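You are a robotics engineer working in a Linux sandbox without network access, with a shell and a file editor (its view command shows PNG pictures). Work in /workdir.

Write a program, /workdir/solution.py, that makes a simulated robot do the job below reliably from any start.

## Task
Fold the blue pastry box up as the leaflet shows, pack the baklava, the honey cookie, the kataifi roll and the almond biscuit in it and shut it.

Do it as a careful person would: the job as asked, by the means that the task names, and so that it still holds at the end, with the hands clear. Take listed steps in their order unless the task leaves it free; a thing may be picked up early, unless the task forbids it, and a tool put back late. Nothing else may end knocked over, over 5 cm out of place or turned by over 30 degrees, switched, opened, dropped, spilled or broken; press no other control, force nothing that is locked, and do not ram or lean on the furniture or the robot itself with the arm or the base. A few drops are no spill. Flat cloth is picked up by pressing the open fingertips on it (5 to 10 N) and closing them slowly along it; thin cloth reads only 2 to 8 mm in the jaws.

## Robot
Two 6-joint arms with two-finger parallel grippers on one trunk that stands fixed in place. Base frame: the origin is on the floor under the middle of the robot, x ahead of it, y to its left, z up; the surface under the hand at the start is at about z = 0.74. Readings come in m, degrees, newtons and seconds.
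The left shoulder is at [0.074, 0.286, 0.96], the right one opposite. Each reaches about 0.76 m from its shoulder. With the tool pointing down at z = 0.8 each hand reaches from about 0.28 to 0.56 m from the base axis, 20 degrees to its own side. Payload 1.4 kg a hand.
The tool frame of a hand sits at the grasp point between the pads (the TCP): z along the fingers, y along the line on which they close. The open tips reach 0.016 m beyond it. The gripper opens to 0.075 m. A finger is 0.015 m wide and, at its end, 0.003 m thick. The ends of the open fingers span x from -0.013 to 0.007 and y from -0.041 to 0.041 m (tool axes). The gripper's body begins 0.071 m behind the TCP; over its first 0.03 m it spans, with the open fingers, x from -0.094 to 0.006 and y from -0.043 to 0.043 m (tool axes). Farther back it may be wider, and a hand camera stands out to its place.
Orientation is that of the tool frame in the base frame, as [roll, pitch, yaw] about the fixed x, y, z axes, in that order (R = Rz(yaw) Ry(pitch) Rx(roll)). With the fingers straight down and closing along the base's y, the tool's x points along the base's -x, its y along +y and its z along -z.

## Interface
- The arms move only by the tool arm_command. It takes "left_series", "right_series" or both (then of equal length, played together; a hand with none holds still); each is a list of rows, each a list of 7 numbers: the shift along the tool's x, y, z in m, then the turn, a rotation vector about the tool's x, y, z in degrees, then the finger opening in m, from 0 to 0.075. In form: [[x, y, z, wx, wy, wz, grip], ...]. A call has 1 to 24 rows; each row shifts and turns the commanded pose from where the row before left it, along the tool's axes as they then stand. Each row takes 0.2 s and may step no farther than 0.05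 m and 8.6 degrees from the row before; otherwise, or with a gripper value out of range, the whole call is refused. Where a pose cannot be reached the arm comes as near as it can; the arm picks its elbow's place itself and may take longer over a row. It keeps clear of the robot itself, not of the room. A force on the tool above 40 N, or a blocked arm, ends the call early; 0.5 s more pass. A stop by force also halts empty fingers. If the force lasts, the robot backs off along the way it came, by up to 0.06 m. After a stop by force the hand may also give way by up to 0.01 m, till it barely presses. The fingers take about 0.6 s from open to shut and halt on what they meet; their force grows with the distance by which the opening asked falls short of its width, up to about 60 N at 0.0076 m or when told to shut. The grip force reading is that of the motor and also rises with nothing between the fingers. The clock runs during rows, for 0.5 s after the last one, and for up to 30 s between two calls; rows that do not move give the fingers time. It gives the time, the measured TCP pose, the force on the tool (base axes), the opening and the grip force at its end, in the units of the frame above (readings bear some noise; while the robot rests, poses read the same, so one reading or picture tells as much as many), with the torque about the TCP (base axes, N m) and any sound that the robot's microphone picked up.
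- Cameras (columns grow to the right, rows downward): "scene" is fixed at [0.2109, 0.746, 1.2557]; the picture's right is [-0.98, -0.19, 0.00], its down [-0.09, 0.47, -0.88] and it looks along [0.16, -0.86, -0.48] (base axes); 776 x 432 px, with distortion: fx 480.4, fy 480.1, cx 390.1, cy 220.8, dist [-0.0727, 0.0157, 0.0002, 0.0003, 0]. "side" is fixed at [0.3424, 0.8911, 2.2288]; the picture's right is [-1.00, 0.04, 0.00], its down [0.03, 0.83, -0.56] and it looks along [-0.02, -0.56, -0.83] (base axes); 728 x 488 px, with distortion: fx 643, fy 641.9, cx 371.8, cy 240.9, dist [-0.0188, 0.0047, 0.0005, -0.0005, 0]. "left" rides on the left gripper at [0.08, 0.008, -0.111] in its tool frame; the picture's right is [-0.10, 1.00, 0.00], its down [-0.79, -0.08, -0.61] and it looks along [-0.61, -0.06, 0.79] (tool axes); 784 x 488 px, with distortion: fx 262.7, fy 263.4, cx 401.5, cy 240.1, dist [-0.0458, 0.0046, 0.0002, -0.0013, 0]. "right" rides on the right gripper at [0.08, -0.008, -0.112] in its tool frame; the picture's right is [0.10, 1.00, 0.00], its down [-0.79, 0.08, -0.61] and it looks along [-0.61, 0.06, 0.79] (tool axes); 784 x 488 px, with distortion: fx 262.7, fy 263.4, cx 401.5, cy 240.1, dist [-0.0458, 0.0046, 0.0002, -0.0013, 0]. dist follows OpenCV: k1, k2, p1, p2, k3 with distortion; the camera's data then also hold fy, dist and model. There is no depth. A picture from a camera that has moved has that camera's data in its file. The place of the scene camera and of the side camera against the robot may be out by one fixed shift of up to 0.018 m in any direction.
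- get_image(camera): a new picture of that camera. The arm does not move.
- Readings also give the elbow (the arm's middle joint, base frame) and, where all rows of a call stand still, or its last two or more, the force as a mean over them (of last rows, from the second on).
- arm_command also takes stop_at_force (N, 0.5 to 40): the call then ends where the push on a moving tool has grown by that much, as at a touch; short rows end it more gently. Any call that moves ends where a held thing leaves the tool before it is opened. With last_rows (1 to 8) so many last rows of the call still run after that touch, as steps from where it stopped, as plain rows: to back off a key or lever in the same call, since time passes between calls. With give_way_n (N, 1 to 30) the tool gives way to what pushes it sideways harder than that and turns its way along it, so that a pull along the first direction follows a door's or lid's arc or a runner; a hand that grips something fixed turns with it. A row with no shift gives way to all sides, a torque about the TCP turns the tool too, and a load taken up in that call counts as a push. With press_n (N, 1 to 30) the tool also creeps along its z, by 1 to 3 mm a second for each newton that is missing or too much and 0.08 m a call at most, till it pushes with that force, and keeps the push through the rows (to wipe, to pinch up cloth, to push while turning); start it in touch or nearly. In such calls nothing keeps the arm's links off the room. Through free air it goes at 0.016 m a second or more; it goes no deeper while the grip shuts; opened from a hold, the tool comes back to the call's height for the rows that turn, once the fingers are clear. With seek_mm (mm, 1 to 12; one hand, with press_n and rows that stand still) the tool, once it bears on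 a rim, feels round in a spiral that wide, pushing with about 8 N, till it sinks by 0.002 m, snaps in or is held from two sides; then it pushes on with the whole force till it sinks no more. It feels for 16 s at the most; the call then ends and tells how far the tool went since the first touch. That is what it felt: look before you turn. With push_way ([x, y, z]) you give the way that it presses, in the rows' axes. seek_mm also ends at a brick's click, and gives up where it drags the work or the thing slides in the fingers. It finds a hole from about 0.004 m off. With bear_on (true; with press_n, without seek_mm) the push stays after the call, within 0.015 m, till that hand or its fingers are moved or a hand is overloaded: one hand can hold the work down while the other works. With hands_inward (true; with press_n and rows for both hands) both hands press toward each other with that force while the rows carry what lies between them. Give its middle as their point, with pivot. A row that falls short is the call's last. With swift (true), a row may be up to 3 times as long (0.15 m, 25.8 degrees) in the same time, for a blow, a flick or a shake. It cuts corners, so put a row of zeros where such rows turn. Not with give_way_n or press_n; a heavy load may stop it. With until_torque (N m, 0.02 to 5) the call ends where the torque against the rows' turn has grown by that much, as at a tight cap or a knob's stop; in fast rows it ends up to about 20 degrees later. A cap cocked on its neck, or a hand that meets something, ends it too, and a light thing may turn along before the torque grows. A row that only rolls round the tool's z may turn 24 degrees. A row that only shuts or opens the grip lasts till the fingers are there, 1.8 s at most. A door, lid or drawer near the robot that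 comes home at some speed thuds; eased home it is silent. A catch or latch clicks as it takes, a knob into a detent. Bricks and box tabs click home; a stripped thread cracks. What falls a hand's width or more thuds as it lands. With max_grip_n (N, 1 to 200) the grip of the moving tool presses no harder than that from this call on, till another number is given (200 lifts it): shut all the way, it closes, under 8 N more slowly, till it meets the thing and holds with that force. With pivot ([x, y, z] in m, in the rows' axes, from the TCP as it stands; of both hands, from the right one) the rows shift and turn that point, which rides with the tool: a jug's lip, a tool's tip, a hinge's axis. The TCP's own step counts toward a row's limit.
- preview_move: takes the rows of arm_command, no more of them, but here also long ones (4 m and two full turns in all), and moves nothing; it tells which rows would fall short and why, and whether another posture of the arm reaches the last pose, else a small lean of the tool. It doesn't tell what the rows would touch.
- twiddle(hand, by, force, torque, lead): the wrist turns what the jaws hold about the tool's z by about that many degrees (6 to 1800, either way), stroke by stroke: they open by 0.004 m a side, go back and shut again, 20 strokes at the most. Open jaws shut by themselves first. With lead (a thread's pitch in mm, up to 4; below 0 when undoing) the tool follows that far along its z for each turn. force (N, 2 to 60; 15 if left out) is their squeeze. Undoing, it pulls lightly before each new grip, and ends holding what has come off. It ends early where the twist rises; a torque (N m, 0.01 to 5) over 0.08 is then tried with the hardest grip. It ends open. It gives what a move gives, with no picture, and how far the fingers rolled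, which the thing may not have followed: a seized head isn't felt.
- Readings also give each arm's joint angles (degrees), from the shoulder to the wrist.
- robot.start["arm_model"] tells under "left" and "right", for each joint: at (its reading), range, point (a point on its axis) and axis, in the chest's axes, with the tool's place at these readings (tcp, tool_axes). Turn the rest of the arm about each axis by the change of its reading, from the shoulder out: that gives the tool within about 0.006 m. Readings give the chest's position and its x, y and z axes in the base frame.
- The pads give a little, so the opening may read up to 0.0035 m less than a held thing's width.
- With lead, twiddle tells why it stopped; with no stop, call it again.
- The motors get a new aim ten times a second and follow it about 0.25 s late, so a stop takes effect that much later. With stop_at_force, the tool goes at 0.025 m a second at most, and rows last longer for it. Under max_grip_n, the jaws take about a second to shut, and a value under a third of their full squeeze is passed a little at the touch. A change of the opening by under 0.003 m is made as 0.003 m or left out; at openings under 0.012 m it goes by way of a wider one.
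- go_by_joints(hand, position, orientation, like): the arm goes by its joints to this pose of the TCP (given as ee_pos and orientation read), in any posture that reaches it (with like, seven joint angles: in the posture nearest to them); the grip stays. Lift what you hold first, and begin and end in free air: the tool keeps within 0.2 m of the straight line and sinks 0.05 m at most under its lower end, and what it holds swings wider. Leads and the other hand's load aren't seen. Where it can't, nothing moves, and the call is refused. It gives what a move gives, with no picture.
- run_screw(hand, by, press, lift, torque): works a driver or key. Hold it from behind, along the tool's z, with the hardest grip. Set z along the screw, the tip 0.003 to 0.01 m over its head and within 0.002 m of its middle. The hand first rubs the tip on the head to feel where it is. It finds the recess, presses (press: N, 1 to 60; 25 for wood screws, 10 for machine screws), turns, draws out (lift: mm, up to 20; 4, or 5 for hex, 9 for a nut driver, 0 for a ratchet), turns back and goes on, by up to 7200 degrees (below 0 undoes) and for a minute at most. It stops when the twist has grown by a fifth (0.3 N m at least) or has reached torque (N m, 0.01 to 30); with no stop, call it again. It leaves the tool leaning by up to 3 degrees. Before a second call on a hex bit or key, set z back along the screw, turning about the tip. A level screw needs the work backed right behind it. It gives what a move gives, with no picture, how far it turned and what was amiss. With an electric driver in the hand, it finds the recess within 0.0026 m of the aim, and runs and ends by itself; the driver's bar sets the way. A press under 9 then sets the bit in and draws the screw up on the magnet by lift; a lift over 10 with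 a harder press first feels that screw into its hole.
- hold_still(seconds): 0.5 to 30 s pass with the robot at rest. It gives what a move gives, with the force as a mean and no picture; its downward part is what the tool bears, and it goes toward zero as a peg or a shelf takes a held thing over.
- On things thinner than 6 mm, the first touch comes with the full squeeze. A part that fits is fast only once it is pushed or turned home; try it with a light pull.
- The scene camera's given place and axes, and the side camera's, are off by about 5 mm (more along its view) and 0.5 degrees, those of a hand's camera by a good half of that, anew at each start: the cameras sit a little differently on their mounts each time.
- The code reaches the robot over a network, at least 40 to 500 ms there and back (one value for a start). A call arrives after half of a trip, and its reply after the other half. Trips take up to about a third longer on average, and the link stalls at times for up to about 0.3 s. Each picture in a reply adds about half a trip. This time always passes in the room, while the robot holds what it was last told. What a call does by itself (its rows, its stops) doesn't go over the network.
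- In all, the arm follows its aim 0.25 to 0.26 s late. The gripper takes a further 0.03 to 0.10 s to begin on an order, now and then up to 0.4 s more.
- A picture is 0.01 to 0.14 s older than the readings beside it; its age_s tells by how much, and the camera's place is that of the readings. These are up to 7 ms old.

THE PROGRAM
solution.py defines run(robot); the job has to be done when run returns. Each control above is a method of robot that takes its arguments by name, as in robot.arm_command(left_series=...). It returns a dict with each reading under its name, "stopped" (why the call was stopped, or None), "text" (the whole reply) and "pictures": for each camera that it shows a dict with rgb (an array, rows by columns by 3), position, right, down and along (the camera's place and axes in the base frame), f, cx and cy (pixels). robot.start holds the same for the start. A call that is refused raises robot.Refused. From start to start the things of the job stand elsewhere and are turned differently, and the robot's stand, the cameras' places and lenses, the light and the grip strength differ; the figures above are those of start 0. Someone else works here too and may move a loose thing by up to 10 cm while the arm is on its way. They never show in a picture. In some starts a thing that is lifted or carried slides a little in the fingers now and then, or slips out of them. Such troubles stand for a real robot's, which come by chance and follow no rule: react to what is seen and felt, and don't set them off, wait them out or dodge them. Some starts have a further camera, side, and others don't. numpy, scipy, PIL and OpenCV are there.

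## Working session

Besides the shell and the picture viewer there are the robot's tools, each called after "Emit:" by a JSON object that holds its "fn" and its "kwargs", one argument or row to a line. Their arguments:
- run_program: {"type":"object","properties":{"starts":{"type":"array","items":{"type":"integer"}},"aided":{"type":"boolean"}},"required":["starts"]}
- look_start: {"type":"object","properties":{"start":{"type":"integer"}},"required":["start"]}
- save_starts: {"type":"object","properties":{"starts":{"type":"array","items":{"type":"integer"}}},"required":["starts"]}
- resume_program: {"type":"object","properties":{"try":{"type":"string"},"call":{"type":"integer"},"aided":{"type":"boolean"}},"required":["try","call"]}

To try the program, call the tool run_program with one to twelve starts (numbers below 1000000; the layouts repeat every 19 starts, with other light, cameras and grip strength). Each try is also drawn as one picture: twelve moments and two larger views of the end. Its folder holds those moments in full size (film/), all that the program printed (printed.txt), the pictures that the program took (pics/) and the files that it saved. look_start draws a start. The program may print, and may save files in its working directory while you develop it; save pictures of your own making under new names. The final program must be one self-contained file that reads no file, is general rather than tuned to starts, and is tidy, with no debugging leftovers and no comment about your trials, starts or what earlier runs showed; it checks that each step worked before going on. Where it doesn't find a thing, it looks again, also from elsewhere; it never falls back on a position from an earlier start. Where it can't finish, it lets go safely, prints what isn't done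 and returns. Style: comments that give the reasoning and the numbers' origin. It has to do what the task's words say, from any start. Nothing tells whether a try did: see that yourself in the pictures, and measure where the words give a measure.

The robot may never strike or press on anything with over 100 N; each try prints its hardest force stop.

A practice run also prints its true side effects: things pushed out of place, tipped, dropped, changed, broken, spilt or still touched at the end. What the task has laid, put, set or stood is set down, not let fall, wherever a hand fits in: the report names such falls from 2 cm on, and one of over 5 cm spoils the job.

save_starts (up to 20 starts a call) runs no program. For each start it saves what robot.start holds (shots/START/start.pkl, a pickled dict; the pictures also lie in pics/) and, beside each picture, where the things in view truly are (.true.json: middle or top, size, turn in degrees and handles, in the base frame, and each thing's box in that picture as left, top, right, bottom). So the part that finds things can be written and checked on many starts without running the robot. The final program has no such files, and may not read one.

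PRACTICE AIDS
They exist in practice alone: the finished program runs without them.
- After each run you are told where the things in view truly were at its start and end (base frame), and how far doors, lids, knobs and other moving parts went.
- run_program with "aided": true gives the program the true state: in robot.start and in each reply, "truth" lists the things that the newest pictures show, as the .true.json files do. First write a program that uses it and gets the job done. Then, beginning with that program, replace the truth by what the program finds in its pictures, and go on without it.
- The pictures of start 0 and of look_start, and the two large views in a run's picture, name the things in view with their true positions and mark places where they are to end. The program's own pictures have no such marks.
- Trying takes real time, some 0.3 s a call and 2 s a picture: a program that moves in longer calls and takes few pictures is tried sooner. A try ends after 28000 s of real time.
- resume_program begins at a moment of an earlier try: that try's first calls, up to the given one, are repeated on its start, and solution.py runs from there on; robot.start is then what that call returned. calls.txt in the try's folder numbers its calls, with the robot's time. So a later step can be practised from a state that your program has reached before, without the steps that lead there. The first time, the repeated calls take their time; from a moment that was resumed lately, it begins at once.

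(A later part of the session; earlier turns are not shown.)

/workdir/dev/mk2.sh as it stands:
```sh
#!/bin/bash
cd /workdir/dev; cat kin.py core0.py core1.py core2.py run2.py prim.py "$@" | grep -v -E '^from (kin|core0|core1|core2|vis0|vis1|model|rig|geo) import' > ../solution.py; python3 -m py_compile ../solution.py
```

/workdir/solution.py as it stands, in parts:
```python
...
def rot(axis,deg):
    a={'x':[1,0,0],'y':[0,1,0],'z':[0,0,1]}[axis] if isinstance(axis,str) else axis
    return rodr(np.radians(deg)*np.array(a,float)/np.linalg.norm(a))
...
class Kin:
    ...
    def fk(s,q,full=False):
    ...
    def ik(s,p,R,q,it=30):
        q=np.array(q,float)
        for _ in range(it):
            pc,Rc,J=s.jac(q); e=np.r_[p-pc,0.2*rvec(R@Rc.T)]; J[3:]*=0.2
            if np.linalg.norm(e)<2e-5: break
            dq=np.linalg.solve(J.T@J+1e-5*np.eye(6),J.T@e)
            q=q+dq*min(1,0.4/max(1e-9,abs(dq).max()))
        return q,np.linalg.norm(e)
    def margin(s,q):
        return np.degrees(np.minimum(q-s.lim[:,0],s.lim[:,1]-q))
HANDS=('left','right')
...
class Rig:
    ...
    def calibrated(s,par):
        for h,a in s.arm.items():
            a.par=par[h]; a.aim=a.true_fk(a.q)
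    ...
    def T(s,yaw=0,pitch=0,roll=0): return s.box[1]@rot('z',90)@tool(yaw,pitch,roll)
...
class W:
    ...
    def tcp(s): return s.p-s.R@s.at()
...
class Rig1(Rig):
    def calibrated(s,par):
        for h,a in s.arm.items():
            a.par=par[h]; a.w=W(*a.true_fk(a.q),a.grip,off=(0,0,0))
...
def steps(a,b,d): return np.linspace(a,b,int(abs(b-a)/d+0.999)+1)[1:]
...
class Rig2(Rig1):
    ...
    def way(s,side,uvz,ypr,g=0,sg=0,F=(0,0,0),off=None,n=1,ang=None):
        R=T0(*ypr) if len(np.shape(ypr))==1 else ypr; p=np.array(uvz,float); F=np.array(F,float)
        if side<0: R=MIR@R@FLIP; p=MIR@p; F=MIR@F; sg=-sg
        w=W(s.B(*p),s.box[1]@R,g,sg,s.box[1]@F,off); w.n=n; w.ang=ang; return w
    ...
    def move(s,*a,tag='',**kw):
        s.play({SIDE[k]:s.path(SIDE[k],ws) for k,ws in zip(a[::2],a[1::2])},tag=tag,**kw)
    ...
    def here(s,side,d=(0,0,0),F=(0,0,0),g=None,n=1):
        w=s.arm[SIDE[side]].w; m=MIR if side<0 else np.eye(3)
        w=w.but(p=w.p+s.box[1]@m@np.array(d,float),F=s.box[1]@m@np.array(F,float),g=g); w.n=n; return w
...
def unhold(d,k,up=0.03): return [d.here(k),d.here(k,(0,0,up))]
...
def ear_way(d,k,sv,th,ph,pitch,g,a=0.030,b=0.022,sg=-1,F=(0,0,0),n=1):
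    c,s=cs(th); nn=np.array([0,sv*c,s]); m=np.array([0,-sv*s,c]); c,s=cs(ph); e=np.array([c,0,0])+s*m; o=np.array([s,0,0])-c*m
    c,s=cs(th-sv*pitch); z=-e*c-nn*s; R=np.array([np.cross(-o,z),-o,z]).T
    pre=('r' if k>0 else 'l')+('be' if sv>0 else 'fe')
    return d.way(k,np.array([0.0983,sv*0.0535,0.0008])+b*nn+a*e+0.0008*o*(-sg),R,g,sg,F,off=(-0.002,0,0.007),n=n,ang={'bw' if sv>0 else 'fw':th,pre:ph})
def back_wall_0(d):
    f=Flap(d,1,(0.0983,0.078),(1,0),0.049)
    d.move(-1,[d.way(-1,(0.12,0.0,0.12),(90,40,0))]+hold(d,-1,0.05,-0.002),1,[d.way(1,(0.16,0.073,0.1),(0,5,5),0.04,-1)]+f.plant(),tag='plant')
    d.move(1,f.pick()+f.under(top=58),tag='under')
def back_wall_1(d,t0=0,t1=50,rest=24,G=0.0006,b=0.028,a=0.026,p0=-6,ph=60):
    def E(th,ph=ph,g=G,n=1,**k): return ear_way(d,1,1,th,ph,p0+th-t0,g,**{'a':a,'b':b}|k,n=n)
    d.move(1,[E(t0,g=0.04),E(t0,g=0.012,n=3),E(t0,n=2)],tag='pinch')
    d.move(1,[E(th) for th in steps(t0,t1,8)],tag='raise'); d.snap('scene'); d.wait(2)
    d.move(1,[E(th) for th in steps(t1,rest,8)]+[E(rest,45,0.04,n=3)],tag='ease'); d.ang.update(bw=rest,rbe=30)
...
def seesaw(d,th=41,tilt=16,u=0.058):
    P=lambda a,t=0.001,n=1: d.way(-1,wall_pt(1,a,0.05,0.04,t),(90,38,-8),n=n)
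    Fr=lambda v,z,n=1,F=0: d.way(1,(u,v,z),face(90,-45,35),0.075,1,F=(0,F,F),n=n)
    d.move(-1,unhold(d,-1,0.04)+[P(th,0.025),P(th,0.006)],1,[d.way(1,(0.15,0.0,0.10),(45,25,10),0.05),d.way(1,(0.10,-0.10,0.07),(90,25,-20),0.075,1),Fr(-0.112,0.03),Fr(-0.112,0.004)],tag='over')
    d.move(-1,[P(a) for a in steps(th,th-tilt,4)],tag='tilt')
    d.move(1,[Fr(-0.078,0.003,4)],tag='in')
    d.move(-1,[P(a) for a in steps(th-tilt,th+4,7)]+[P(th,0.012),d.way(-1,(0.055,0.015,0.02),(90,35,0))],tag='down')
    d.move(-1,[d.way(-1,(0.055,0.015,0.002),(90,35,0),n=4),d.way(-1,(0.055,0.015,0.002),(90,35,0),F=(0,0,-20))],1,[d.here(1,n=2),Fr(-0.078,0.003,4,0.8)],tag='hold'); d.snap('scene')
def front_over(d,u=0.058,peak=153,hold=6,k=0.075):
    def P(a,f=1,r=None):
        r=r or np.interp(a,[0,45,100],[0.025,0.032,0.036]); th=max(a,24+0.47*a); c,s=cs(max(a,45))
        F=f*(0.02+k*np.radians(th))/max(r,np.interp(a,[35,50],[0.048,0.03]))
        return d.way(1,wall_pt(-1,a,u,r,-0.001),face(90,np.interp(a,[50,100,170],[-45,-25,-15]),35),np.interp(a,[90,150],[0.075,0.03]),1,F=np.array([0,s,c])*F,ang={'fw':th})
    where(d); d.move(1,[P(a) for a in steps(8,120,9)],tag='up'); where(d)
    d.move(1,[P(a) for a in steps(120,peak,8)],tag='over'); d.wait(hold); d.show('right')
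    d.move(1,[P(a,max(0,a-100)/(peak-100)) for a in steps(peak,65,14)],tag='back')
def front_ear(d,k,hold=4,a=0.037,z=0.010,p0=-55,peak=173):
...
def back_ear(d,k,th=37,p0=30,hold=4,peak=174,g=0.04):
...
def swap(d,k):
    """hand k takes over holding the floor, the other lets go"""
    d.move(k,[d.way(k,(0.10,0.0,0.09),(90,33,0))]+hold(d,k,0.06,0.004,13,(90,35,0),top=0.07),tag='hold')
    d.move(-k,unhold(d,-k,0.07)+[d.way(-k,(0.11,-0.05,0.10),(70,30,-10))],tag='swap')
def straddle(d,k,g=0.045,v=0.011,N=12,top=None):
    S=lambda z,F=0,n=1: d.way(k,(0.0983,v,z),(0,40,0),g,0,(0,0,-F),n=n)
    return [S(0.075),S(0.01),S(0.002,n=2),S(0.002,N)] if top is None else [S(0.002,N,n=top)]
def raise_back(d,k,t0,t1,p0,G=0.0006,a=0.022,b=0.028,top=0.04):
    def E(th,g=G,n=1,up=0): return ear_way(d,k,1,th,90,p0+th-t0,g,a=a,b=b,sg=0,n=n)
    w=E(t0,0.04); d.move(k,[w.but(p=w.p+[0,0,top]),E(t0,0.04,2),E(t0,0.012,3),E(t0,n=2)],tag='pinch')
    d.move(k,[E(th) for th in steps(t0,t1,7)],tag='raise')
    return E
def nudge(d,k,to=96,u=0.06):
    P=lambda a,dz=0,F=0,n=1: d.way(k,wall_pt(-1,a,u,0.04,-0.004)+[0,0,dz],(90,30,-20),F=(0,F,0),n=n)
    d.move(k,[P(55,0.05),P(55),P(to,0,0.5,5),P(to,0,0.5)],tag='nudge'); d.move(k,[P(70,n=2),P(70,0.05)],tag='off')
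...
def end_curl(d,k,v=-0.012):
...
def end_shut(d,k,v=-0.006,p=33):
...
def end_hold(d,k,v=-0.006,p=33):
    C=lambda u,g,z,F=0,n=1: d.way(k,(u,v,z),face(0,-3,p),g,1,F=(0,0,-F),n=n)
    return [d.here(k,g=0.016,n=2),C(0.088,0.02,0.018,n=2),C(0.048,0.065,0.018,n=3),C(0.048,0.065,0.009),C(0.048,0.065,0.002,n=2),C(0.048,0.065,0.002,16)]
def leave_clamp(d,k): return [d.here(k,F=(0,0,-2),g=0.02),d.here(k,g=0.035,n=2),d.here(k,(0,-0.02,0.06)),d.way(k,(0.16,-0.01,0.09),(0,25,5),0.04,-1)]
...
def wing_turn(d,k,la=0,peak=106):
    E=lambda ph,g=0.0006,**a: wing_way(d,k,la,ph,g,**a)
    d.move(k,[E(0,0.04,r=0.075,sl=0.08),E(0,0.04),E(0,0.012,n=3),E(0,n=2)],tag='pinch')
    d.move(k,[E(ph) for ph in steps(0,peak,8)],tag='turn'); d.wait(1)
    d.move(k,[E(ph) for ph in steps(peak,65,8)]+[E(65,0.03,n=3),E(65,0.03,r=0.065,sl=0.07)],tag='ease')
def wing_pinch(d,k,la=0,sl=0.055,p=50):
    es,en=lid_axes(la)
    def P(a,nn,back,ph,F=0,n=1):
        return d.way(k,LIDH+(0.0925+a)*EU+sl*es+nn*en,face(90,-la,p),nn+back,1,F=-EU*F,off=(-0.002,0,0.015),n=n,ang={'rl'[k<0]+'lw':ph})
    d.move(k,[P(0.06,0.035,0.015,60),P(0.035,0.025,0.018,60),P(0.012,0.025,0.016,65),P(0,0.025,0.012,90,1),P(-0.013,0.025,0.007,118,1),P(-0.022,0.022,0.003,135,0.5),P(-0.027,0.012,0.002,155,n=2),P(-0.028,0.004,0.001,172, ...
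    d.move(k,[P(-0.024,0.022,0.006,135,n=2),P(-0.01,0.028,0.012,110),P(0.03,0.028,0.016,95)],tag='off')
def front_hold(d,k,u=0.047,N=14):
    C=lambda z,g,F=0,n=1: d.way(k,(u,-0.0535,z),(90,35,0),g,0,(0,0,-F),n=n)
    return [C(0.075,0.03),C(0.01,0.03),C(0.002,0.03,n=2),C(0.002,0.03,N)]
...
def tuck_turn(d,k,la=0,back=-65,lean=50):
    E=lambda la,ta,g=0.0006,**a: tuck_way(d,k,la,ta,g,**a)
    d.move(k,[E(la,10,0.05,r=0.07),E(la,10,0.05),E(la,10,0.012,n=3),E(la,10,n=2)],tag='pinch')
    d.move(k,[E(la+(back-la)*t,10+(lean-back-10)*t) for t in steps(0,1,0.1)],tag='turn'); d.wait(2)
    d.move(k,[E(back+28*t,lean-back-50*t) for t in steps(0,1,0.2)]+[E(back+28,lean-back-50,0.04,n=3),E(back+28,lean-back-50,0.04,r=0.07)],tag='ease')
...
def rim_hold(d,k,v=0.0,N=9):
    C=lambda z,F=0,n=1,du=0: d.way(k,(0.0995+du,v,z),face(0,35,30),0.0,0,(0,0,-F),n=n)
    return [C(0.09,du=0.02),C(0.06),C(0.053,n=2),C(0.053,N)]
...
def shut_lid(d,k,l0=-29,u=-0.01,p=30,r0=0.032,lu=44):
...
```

```bash
cd /workdir/dev && cat > chain.py <<'E'
def body(d):
    P=getattr(d,'phase',lambda n:None)
    P('back'); back_wall_0(d); back_wall_1(d); back_wall_1(d,24,76,40); back_wall_1(d,35,88,44)
    d.move(1,[ear_way(d,1,1,44,45,3,0.03,a=0.075,b=0.03,sg=0)],tag='leave')
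    P('front'); seesaw(d); front_over(d)
    d.move(1,[d.here(1,(0,-0.01,0.03)),d.way(1,(0.11,-0.09,0.08),(90,28,0),0.02,-1)],tag='away')
    P('fear'); front_ear(d,1); P('bear'); back_ear(d,1)
    P('swap'); swap(d,1); P('fearL'); front_ear(d,-1); back_ear(d,-1,32,0); nudge(d,-1)
    P('raise'); d.move(-1,[d.way(-1,(0.11,-0.04,0.10),(45,30,0),0.04),d.way(-1,(0.0983,0.0,0.09),(0,38,0),0.045)]+straddle(d,-1),tag='straddle')
    d.move(1,unhold(d,1,0.08)+[d.way(1,(0.13,0.0,0.11),(45,15,0),0.04),d.way(1,(0.11,0.04,0.11),(0,5,0),0.04)],tag='swap')
    E=raise_back(d,1,31,78,0); d.move(1,[E(th) for th in steps(78,41,8)]+[E(41,0.03,3)],tag='ease'); raise_back(d,1,41,91,0,top=0)
    d.move(1,[d.here(1,g=0.03,n=2),d.here(1,(0,-0.03,0.05),g=0.03),d.way(1,(0.15,-0.01,0.09),(0,25,5),0.04,-1)],tag='leave')
    P('end'); end_curl(d,1); end_shut(d,1); d.move(1,end_hold(d,1),tag='hold'); d.move(-1,leave_clamp(d,-1),tag='leave'); end_curl(d,-1); end_shut(d,-1)
    P('wing'); d.move(-1,[d.here(-1,g=0.025,n=3),d.here(-1,(0,-0.01,0.065),g=0.025),d.way(-1,(0.15,0.0,0.11),(45,40,0),0.04)],tag='leave')
    wing_turn(d,-1); wing_pinch(d,-1); d.move(-1,[d.way(-1,(0.12,-0.055,0.10),(90,40,0),0.03)]+front_hold(d,-1),tag='hold')
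    d.move(1,[d.here(1),d.here(1,(0.015,-0.015,0.07)),d.way(1,(0.16,0.0,0.11),(30,35,0),0.04)],tag='leave'); wing_turn(d,1); wing_pinch(d,1)
    P('tuck'); d.move(1,[d.way(1,(0.12,0.03,0.21),(90,35,-5),0.05)],tag='up'); tuck_turn(d,1)
    P('lid'); d.move(-1,[d.here(-1),d.here(-1,(0,0,0.08)),d.way(-1,(0.15,-0.04,0.11),(45,35,0),0.05)]+rim_hold(d,-1),tag='rim'); shut_lid(d,1)
E
./mk2.sh chain.py; cat > feas.py <<'E'
import importlib.util,sys,os
from geo import *
spec=importlib.util.spec_from_file_location('sol','/workdir/solution.py'); m=importlib.util.module_from_spec(spec); spec.loader.exec_module(m)
os.makedirs('/tmp/dry',exist_ok=True); os.chdir('/tmp/dry')
class R: start=pickle.load(open('/workdir/shots/18/start.pkl','rb'))
d=m.Rig2(R); d.calibrated({h:np.zeros(30) for h in HANDS}); d.box=(np.array([0.4,0,0.74]),rot('z',-90)); REC={}; cur=[0]
def phase(n): cur[0]=REC.setdefault(n,[])
def play(paths,tag='',**k):
    for h,p in paths.items():
        if len(REC)>1 or tag!='plant': cur[0]+=[(h,d.box[1].T@(w.tcp()-d.box[0]),d.box[1].T@w.R,tag) for w in p[::-3]]
        d.arm[h].w=p[-1]
d.phase=phase; d.play=play; d.snap=d.wait=d.show=lambda *a:None; m.where=lambda *a:None; m.body(d)
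pickle.dump(REC,open('/workdir/dev/rec.pkl','wb'))
def slab(P,r): return (np.hypot(np.maximum(P[:,0]-0.152,0),np.maximum(P[:,2]-0.85,0))-r).min()
def ev(rec,x,y,yaw):
    B=rot('z',yaw-90); worst=(99,'')
    for h,p,Rr,tag in rec:
        k=d.arm[h].kin; p=np.array([x,y,0.74])+B@p; Rr=B@Rr; s=1 if h=='right' else -1
        q,e=k.ik(p,Rr,np.radians([40*s,30,70,40,90,40*s-np.degrees(np.arctan2(-Rr[1,1]*0+Rr[0,1],Rr[1,1]))*-1]),20)
        mg=k.margin(q).min() if e<1e-3 else -20
        _,_,P,A=k.fk(q,True); cam=slab((p+Rr@[0.089,0,-0.121])[None],0.025); link=slab(np.array([P[3],P[4],(P[3]+P[4])/2,p+Rr@[-0.044,0,-0.19],p+Rr@[-0.044,0,-0.12]]),0.036)
        for v,n in((mg,'J'),(cam*1e3,'c'),((link-0.022)*1e3,'s')):
            if v<worst[0]: worst=(v,n+h[0]+tag[:3])
    return '%3.0f%-6s'%worst
for n in sys.argv[1:]:
    print(n,len(REC[n]))
    for y,yaw in((0,-20),(0,0),(0,20),(0,35),(0.08,0),(-0.08,0),(-0.08,20)):
        print('%5.2f %3d'%(y,yaw),*[ev(REC[n],x,y,yaw) for x in(0.26,0.29,0.32,0.35,0.38,0.41,0.44)])
E
(python3 feas.py back front fear bear swap > /tmp/f1.txt & python3 feas.py raise end wing tuck lid > /tmp/f2.txt; wait); cat /tmp/f1.txt /tmp/f2.txt
```

```text
back 37
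 0.00 -20 -25crrai  -25crrai  -18crrai   12crrai   24Jrrai   30Jrrai   37Jrrai 
 0.00   0 -20crrai   10crrai   21Jrrai   27Jrrai   31Jrpin   23Jrpin    4Jrpin 
 0.00  20  20Jrrai   26Jrrai   22Jrpin   10Jrpin  -20Jrpin  -20Jrund  -20Jrund 
 0.00  35  20Jrpin   10Jrpin  -20Jrpin  -20Jrund  -20Jrund  -20Jrund  -20Jrund 
 0.08   0 -20crrai   10crrai   33Jrrai   37Jrpin   29Jrpin   16Jrpin  -20Jrund 
-0.08   0 -20crrai    6Jrrai   13Jrrai   20Jrrai   27Jrrai   22Jrpin   10Jrpin 
-0.08  20  14Jrrai   21Jrrai   22Jrlea   14Jrpin  -20Jrpin  -20Jrpin  -20Jrund 
front 31
 0.00 -20 -176Jlove  -173Jlove  -170Jlove  -168Jlove  -166Jlove  -164Jlove  -162Jlove 
 0.00   0 -40srin   -40srin   -39srin   -34srove  -10srove   10srove   19Jrove 
 0.00  20 -40srin   -39srove  -24srove    3srove    9Jrove   15Jrove   21Jrove 
 0.00  35 -36srove  -12srove    5Jrove   12Jrove   11Jrawa    7Jrove  -20Jrove 
 0.08   0 -40srin   -40srin   -39srin   -34srove  -10srove   10srove   29srove 
-0.08   0 -40srin   -40srin   -39srin   -34srove  -10srove    2Jrove    7Jrove 
-0.08  20 -79Jrup   -90Jrove  -24srove   -4Jrove    3Jrove   10Jrove   14Jrawa 
fear 14
 0.00 -20 -31srear  -26srear  -25crear  -25crear  -25crear  -14crear   16crear 
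 0.00   0 -25crear  -25crear  -25crear   -4crear   25Jrear   29Jrear   21Jrear 
 0.00  20 -13crear   17crear   28Jrear   22Jrear   14Jrear    4Jrear  -20Jrear 
 0.00  35  28Jrear   22Jrear   16Jrear    8Jrear   -3Jrear  -20Jrear  -20Jrear 
 0.08   0 -25crear  -25crear  -25crear   -4crear   26crear   25Jrear   13Jrear 
-0.08   0 -25crear  -25crear  -25crear   -4crear   23Jrear   29Jrear   22Jrear 
-0.08  20 -13crear   17crear   25Jrear   23Jrear   18Jrear   10Jrear   -1Jrear 
bear 11
 0.00 -20 -21crear  -12crear   14crear   29Jrear   36Jrear   44Jrear   51Jrear 
 0.00   0   9crear   35crear   42Jrear   50Jrear   58Jrear   62Jrear   62Jrear 
 0.00  20  42crear   54Jrbac   56Jrear   56Jrear   52Jrear   46Jrear   39Jrear 
 0.00  35  54Jrear   50Jrear   44Jrear   38Jrear   30Jrear   14Jrear  -20Jrear 
 0.08   0   9crear   35crear   49Jrear   57Jrear   65Jrear   63Jrear   57Jrear 
-0.08   0   9crear   32Jrbac   40Jrbac   47Jrbac   55Jrbac   58Jrear   58Jrear 
-0.08  20  40Jrear   47Jrear   54Jrear   50Jrear   46Jrear   40Jrear   33Jrear 
swap 11
 0.00 -20 -180Jlswa  -176Jlswa  -173Jlswa  -170Jlswa  -167Jlswa  -165Jlswa  -163Jlswa 
 0.00   0  22Jlswa   25Jlswa   29Jlswa   34Jlswa   39Jlswa   45Jlswa   49Jrhol 
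 0.00  20  16clswa   29Jlswa   31Jlswa   33Jrhol   31Jrhol   29Jrhol   24Jrhol 
 0.00  35 -20clswa   10clswa   17Jrhol   15Jrhol   13Jrhol   10Jrhol   -2Jrhol 
 0.08   0  13Jlswa   17Jlswa   21Jlswa   26Jlswa   32Jlswa   38Jlswa   45Jlswa 
-0.08   0  24Jrhol   31Jrhol   38Jrhol   42Jrhol   41Jrhol   40Jrhol   39Jrhol 
-0.08  20  16clswa   21Jrhol   20Jrhol   18Jrhol   17Jrhol   16Jrhol   15Jrhol 
raise 32
 0.00 -20 -25crrai  -25crrai  -21crlea  -10crlea   20crlea   31Jrswa   27Jrswa 
 0.00   0 -25clstr  -25clstr  -12crlea   18crlea   29Jrpin   22Jrpin    8Jrpin 
 0.00  20 -25clstr  -25clstr  -23clstr    7clstr   16Jrpin  -20Jrpin  -20Jrswa 
 0.00  35 -25clstr  -25clstr  -25clstr    2clstr  -20Jrpin  -20Jrswa  -20Jrswa 
 0.08   0 -25clstr  -25clstr  -12crlea   18crlea   18Jrpin  -20Jrpin  -20Jrswa 
-0.08   0 -25clstr  -25clstr  -12crlea   18crlea   27Jrrai   29Jrpin   21Jrpin 
-0.08  20 -25clstr  -25clstr  -23clstr    7clstr   23Jrswa   18Jrpin  -20Jrpin 
end 64
 0.00 -20 -25crund  -25crund  -25crund  -25crund  -12crcur   10Jrout   17Jrout 
 0.00   0 -25crund  -25crcur   -8cllea   18Jrout   25Jrout   32Jrout   39Jrout 
 0.00  20 -25crove  -25cllea  -25cllea  -25clund  -12clcur   10Jlout   17Jlout 
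 0.00  35 -26Jlout  -25cllea  -25cllea  -25clund  -25clund  -21clcur    9clcur 
 0.08   0 -25crund  -25crcur   -8cllea   18Jlsta   25Jlsta   32Jlsta   40Jlsta 
-0.08   0 -25crund  -25crcur   -8cllea   18Jrsta   25Jrsta   32Jrsta   40Jrsta 
-0.08  20 -25crove  -25cllea  -25cllea  -25clund  -12clcur   18clcur   24Jlout 
wing 57
 0.00 -20 -180Jlhol  -175Jlhol  -171Jlhol  -167Jlhol  -164Jlhol  -161Jlhol  -159Jlhol 
 0.00   0 -25cllea  -25cllea   -7cllea   21cllea   29Jreas   35Jreas   35Jrpre 
 0.00  20 -25cllea  -25cllea  -25cllea   -2cllea   10Jrpre    2Jrpin  -20Jrpin 
 0.00  35 -25cllea  -25cllea  -25cllea  -15Jrpre  -20Jrpin  -20Jrpin  -20Jrpin 
 0.08   0 -25cllea  -25cllea   -7cllea   16Jlpre   17Jlpre   18Jlpre   19Jlpre 
-0.08   0 -25cllea  -25cllea   -7cllea   16Jrpre   17Jrpre   18Jrpre   19Jrpre 
-0.08  20 -25cllea  -25cllea  -25cllea   -4Jrpre   -4Jrpre  -10Jrpre  -20Jrpin 
tuck 13
 0.00 -20  37Jrtur   41Jrtur   44Jrpin   43Jrpin   41Jrpin   38Jrpin   35Jrpin 
 0.00   0  37Jrtur   40Jrup    38Jrup    37Jrup    35Jrup    32Jrup    27Jrpin 
 0.00  20  27Jrup    25Jrup    21Jrup    18Jrup    13Jrup     7Jrup    -4Jrup  
 0.00  35  14Jrup    10Jrup     5Jrup    -1Jrup   -12Jrup   -20Jrup   -20Jrup  
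 0.08   0  41Jrpin   40Jrpin   37Jrpin   34Jrpin   30Jrpin   24Jrpin   13Jrpin 
-0.08   0  22Jrtur   28Jrtur   29Jrup    28Jrup    26Jrup    24Jrup    21Jrup  
-0.08  20  17Jrup    15Jrup    13Jrup    10Jrup     6Jrup     1Jrup    -7Jrup  
lid 27
 0.00 -20 -185Jlrim  -180Jlrim  -176Jlrim  -173Jlrim  -170Jlrim  -168Jlrim  -165Jlrim 
 0.00   0 -19clrim  -19clrim    3clrim   25Jlrim   31Jrswi   25Jrswi   18Jrswi 
 0.00  20 -25clrim  -19clrim  -19clrim   -7clrim   12Jrswi    4Jrswi  -20Jrbeh 
 0.00  35 -25clrim  -25clrim  -19clrim  -19clrim   -2Jrswi  -20Jrbeh  -20Jrbeh 
 0.08   0 -19clrim  -19clrim    3clrim   23Jlrim   28Jrswi   19Jrswi  -20Jrbeh 
-0.08   0 -19clrim  -19clrim    3clrim   26Jrswi   29Jrswi   24Jrswi   19Jrswi 
-0.08  20 -25clrim  -19clrim  -19clrim   -7clrim   13Jrswi    7Jrswi   -0Jrswi 
```

```bash
cd /workdir; df -h . | tail -1; free -g | head -2; du -sh runs; ls runs/075_start18/pics | head -8; tail -3 runs/075_start18/calls.txt | cut -c1-200; python3 - <<'E'
import pickle,glob
L=pickle.load(open('runs/070_start18/log.pkl','rb'))
m=[x for x in L if x[0]=='move']
print(m[-2][2]['left_contact_force'],m[-1][2]['left_contact_force'],m[-2][2]['left_ee_pos'],m[-1][2]['left_ee_pos'])
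print(m[-1][2]['text'][:700]); print(list(m[-1][2]))
seen=set()
for f in sorted(glob.glob('runs/0[3-6]*/log.pkl')):
    try: L=pickle.load(open(f,'rb'))
    except Exception: continue
    for x in L:
        if x[0]=='move':
            for l in x[2]['text'].split('\n'):
                if ('reach' in l or 'stopped' in l or 'heard' in l) and ''.join(c for c in l if c.isalpha())[:70] not in seen: seen.add(''.join(c for c in l if c.isalpha())[:70]); print(f[5:8],l[:420])
E
cat dev/e2.py
```

```text
/dev/vda        252G  3.0G   79G   4% /
               total        used        free      shared  buff/cache   available
Mem:               3           0           3           0           0           3
1.4G	runs
222_side.json
222_side.png
225_side.json
225_side.png
227_side.json
227_side.png
229_side.json
229_side.png
181 374.4 s get_image
182 374.6 s get_image
183 374.7 s get_image
[-0.7, 1.3, 11.0] [1.0, -0.2, 0.6] [0.4086, 0.0797, 0.7885] [0.411, 0.0768, 0.791]
clock: 359.0
left_ee_pos: [0.411, 0.0768, 0.791]
left_orientation: [-145.9, 22.9, -160.7]
left_contact_force: [1.0, -0.2, 0.6]
left_ft_torque: [-0.01, -0.06, 0.0]
left_gripper_width: 0.0
left_gripper_force: 37.6
left_joint angles: [24.4, 27.3, 0.0, 129.9, -16.2, 79.4, 40.3]
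left_elbow: [0.1879, 0.2419, 1.1952]
right_ee_pos: [0.4203, -0.0334, 0.8425]
right_orientation: [-165.4, 33.2, -82.8]
right_contact_force: [1.7, 0.7, 0.8]
right_ft_torque: [0.01, -0.12, -0.01]
right_gripper_width: 0.0487
right_gripper_force: 0.4
right_joint angles: [32.9, 26.0, 0.0, 109.1, 15.4, 68.4, -54.2]
right_elbow: [0.1738, -0.226, 1.1971]
right joints allow a turn about the tool's z of: [180.0, -60.0]
chest positio
['stopped', 'text', 'clock', 'left_ee_pos', 'left_orientation', 'left_contact_force', 'left_ft_torque', 'left_gripper_width', 'left_gripper_force', 'left_joint angles', 'left_elbow', 'right_ee_pos', 'right_orientation', 'right_contact_force', 'right_ft_torque', 'right_gripper_width', 'right_gripper_force', 'right_joint angles', 'right_elbow', "right joints allow a turn about the tool's z of", 'chest position', 'chest axes', 'stopped in row 3 (right hand)', 'truth']
030 stopped in row 5 (left hand): the force on the tool passed its limit at 40 N (the readings are from after the stop); the commanded pose is now the measured one
030 right hand out of reach, approached as far as the arm can: row 4 (row 4: the arm would meet the robot's body; short by 0.013 m and 3.0 degrees)
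041 right hand out of reach, approached as far as the arm can: row 4 (row 4: the arm would meet the other arm; short by 0.013 m and 2.0 degrees)
052 stopped in row 4 (right hand): the force on the tool passed its limit at 40 N (the readings are from after the stop); the commanded pose is now the measured one
062 heard: click, click
def run(robot):
    d=Dev(robot)
    print(robot.start['truth'] if not isinstance(robot.start['truth'],list) else robot.start['truth'][:2])
    rng=np.random.default_rng(int(robot.start['left_ee_pos'][0]*1e4))
    d.go('left',[0.32,0.33,0.98],DOWN); d.go('right',[0.32,-0.33,0.98],DOWN)
    b=np.array([t for t in robot.start['truth'] if t['name']=='blue pastry box'][0]['centre'])
    for h,sg in (('right',-1),('left',1)):
        n=0
        while n<22:
            p=np.r_[b[:2]+rng.uniform([-0.06,-0.14],[0.08,0.14]),rng.uniform(0.785,0.86)]
            R=tool(-sg*rng.uniform(-30,110),rng.uniform(-30,35),rng.uniform(-30,30))
            cam=p+R@[0.09,0,-0.12]
            if cam[0]<0.22 or cam[2]<0.8 or not d.ok(h,p,R)[0] or d.kin[h].margin(d.ok(h,p,R)[1]).min()<8: continue
            d.go(h,p,R); d.snap(h,tag='cal'); n+=1
        d.go(h,[0.34,sg*0.1,0.95],tool(-sg*20))
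        d.go(h,[0.32,sg*0.33,0.98],DOWN)
    d.save()
```

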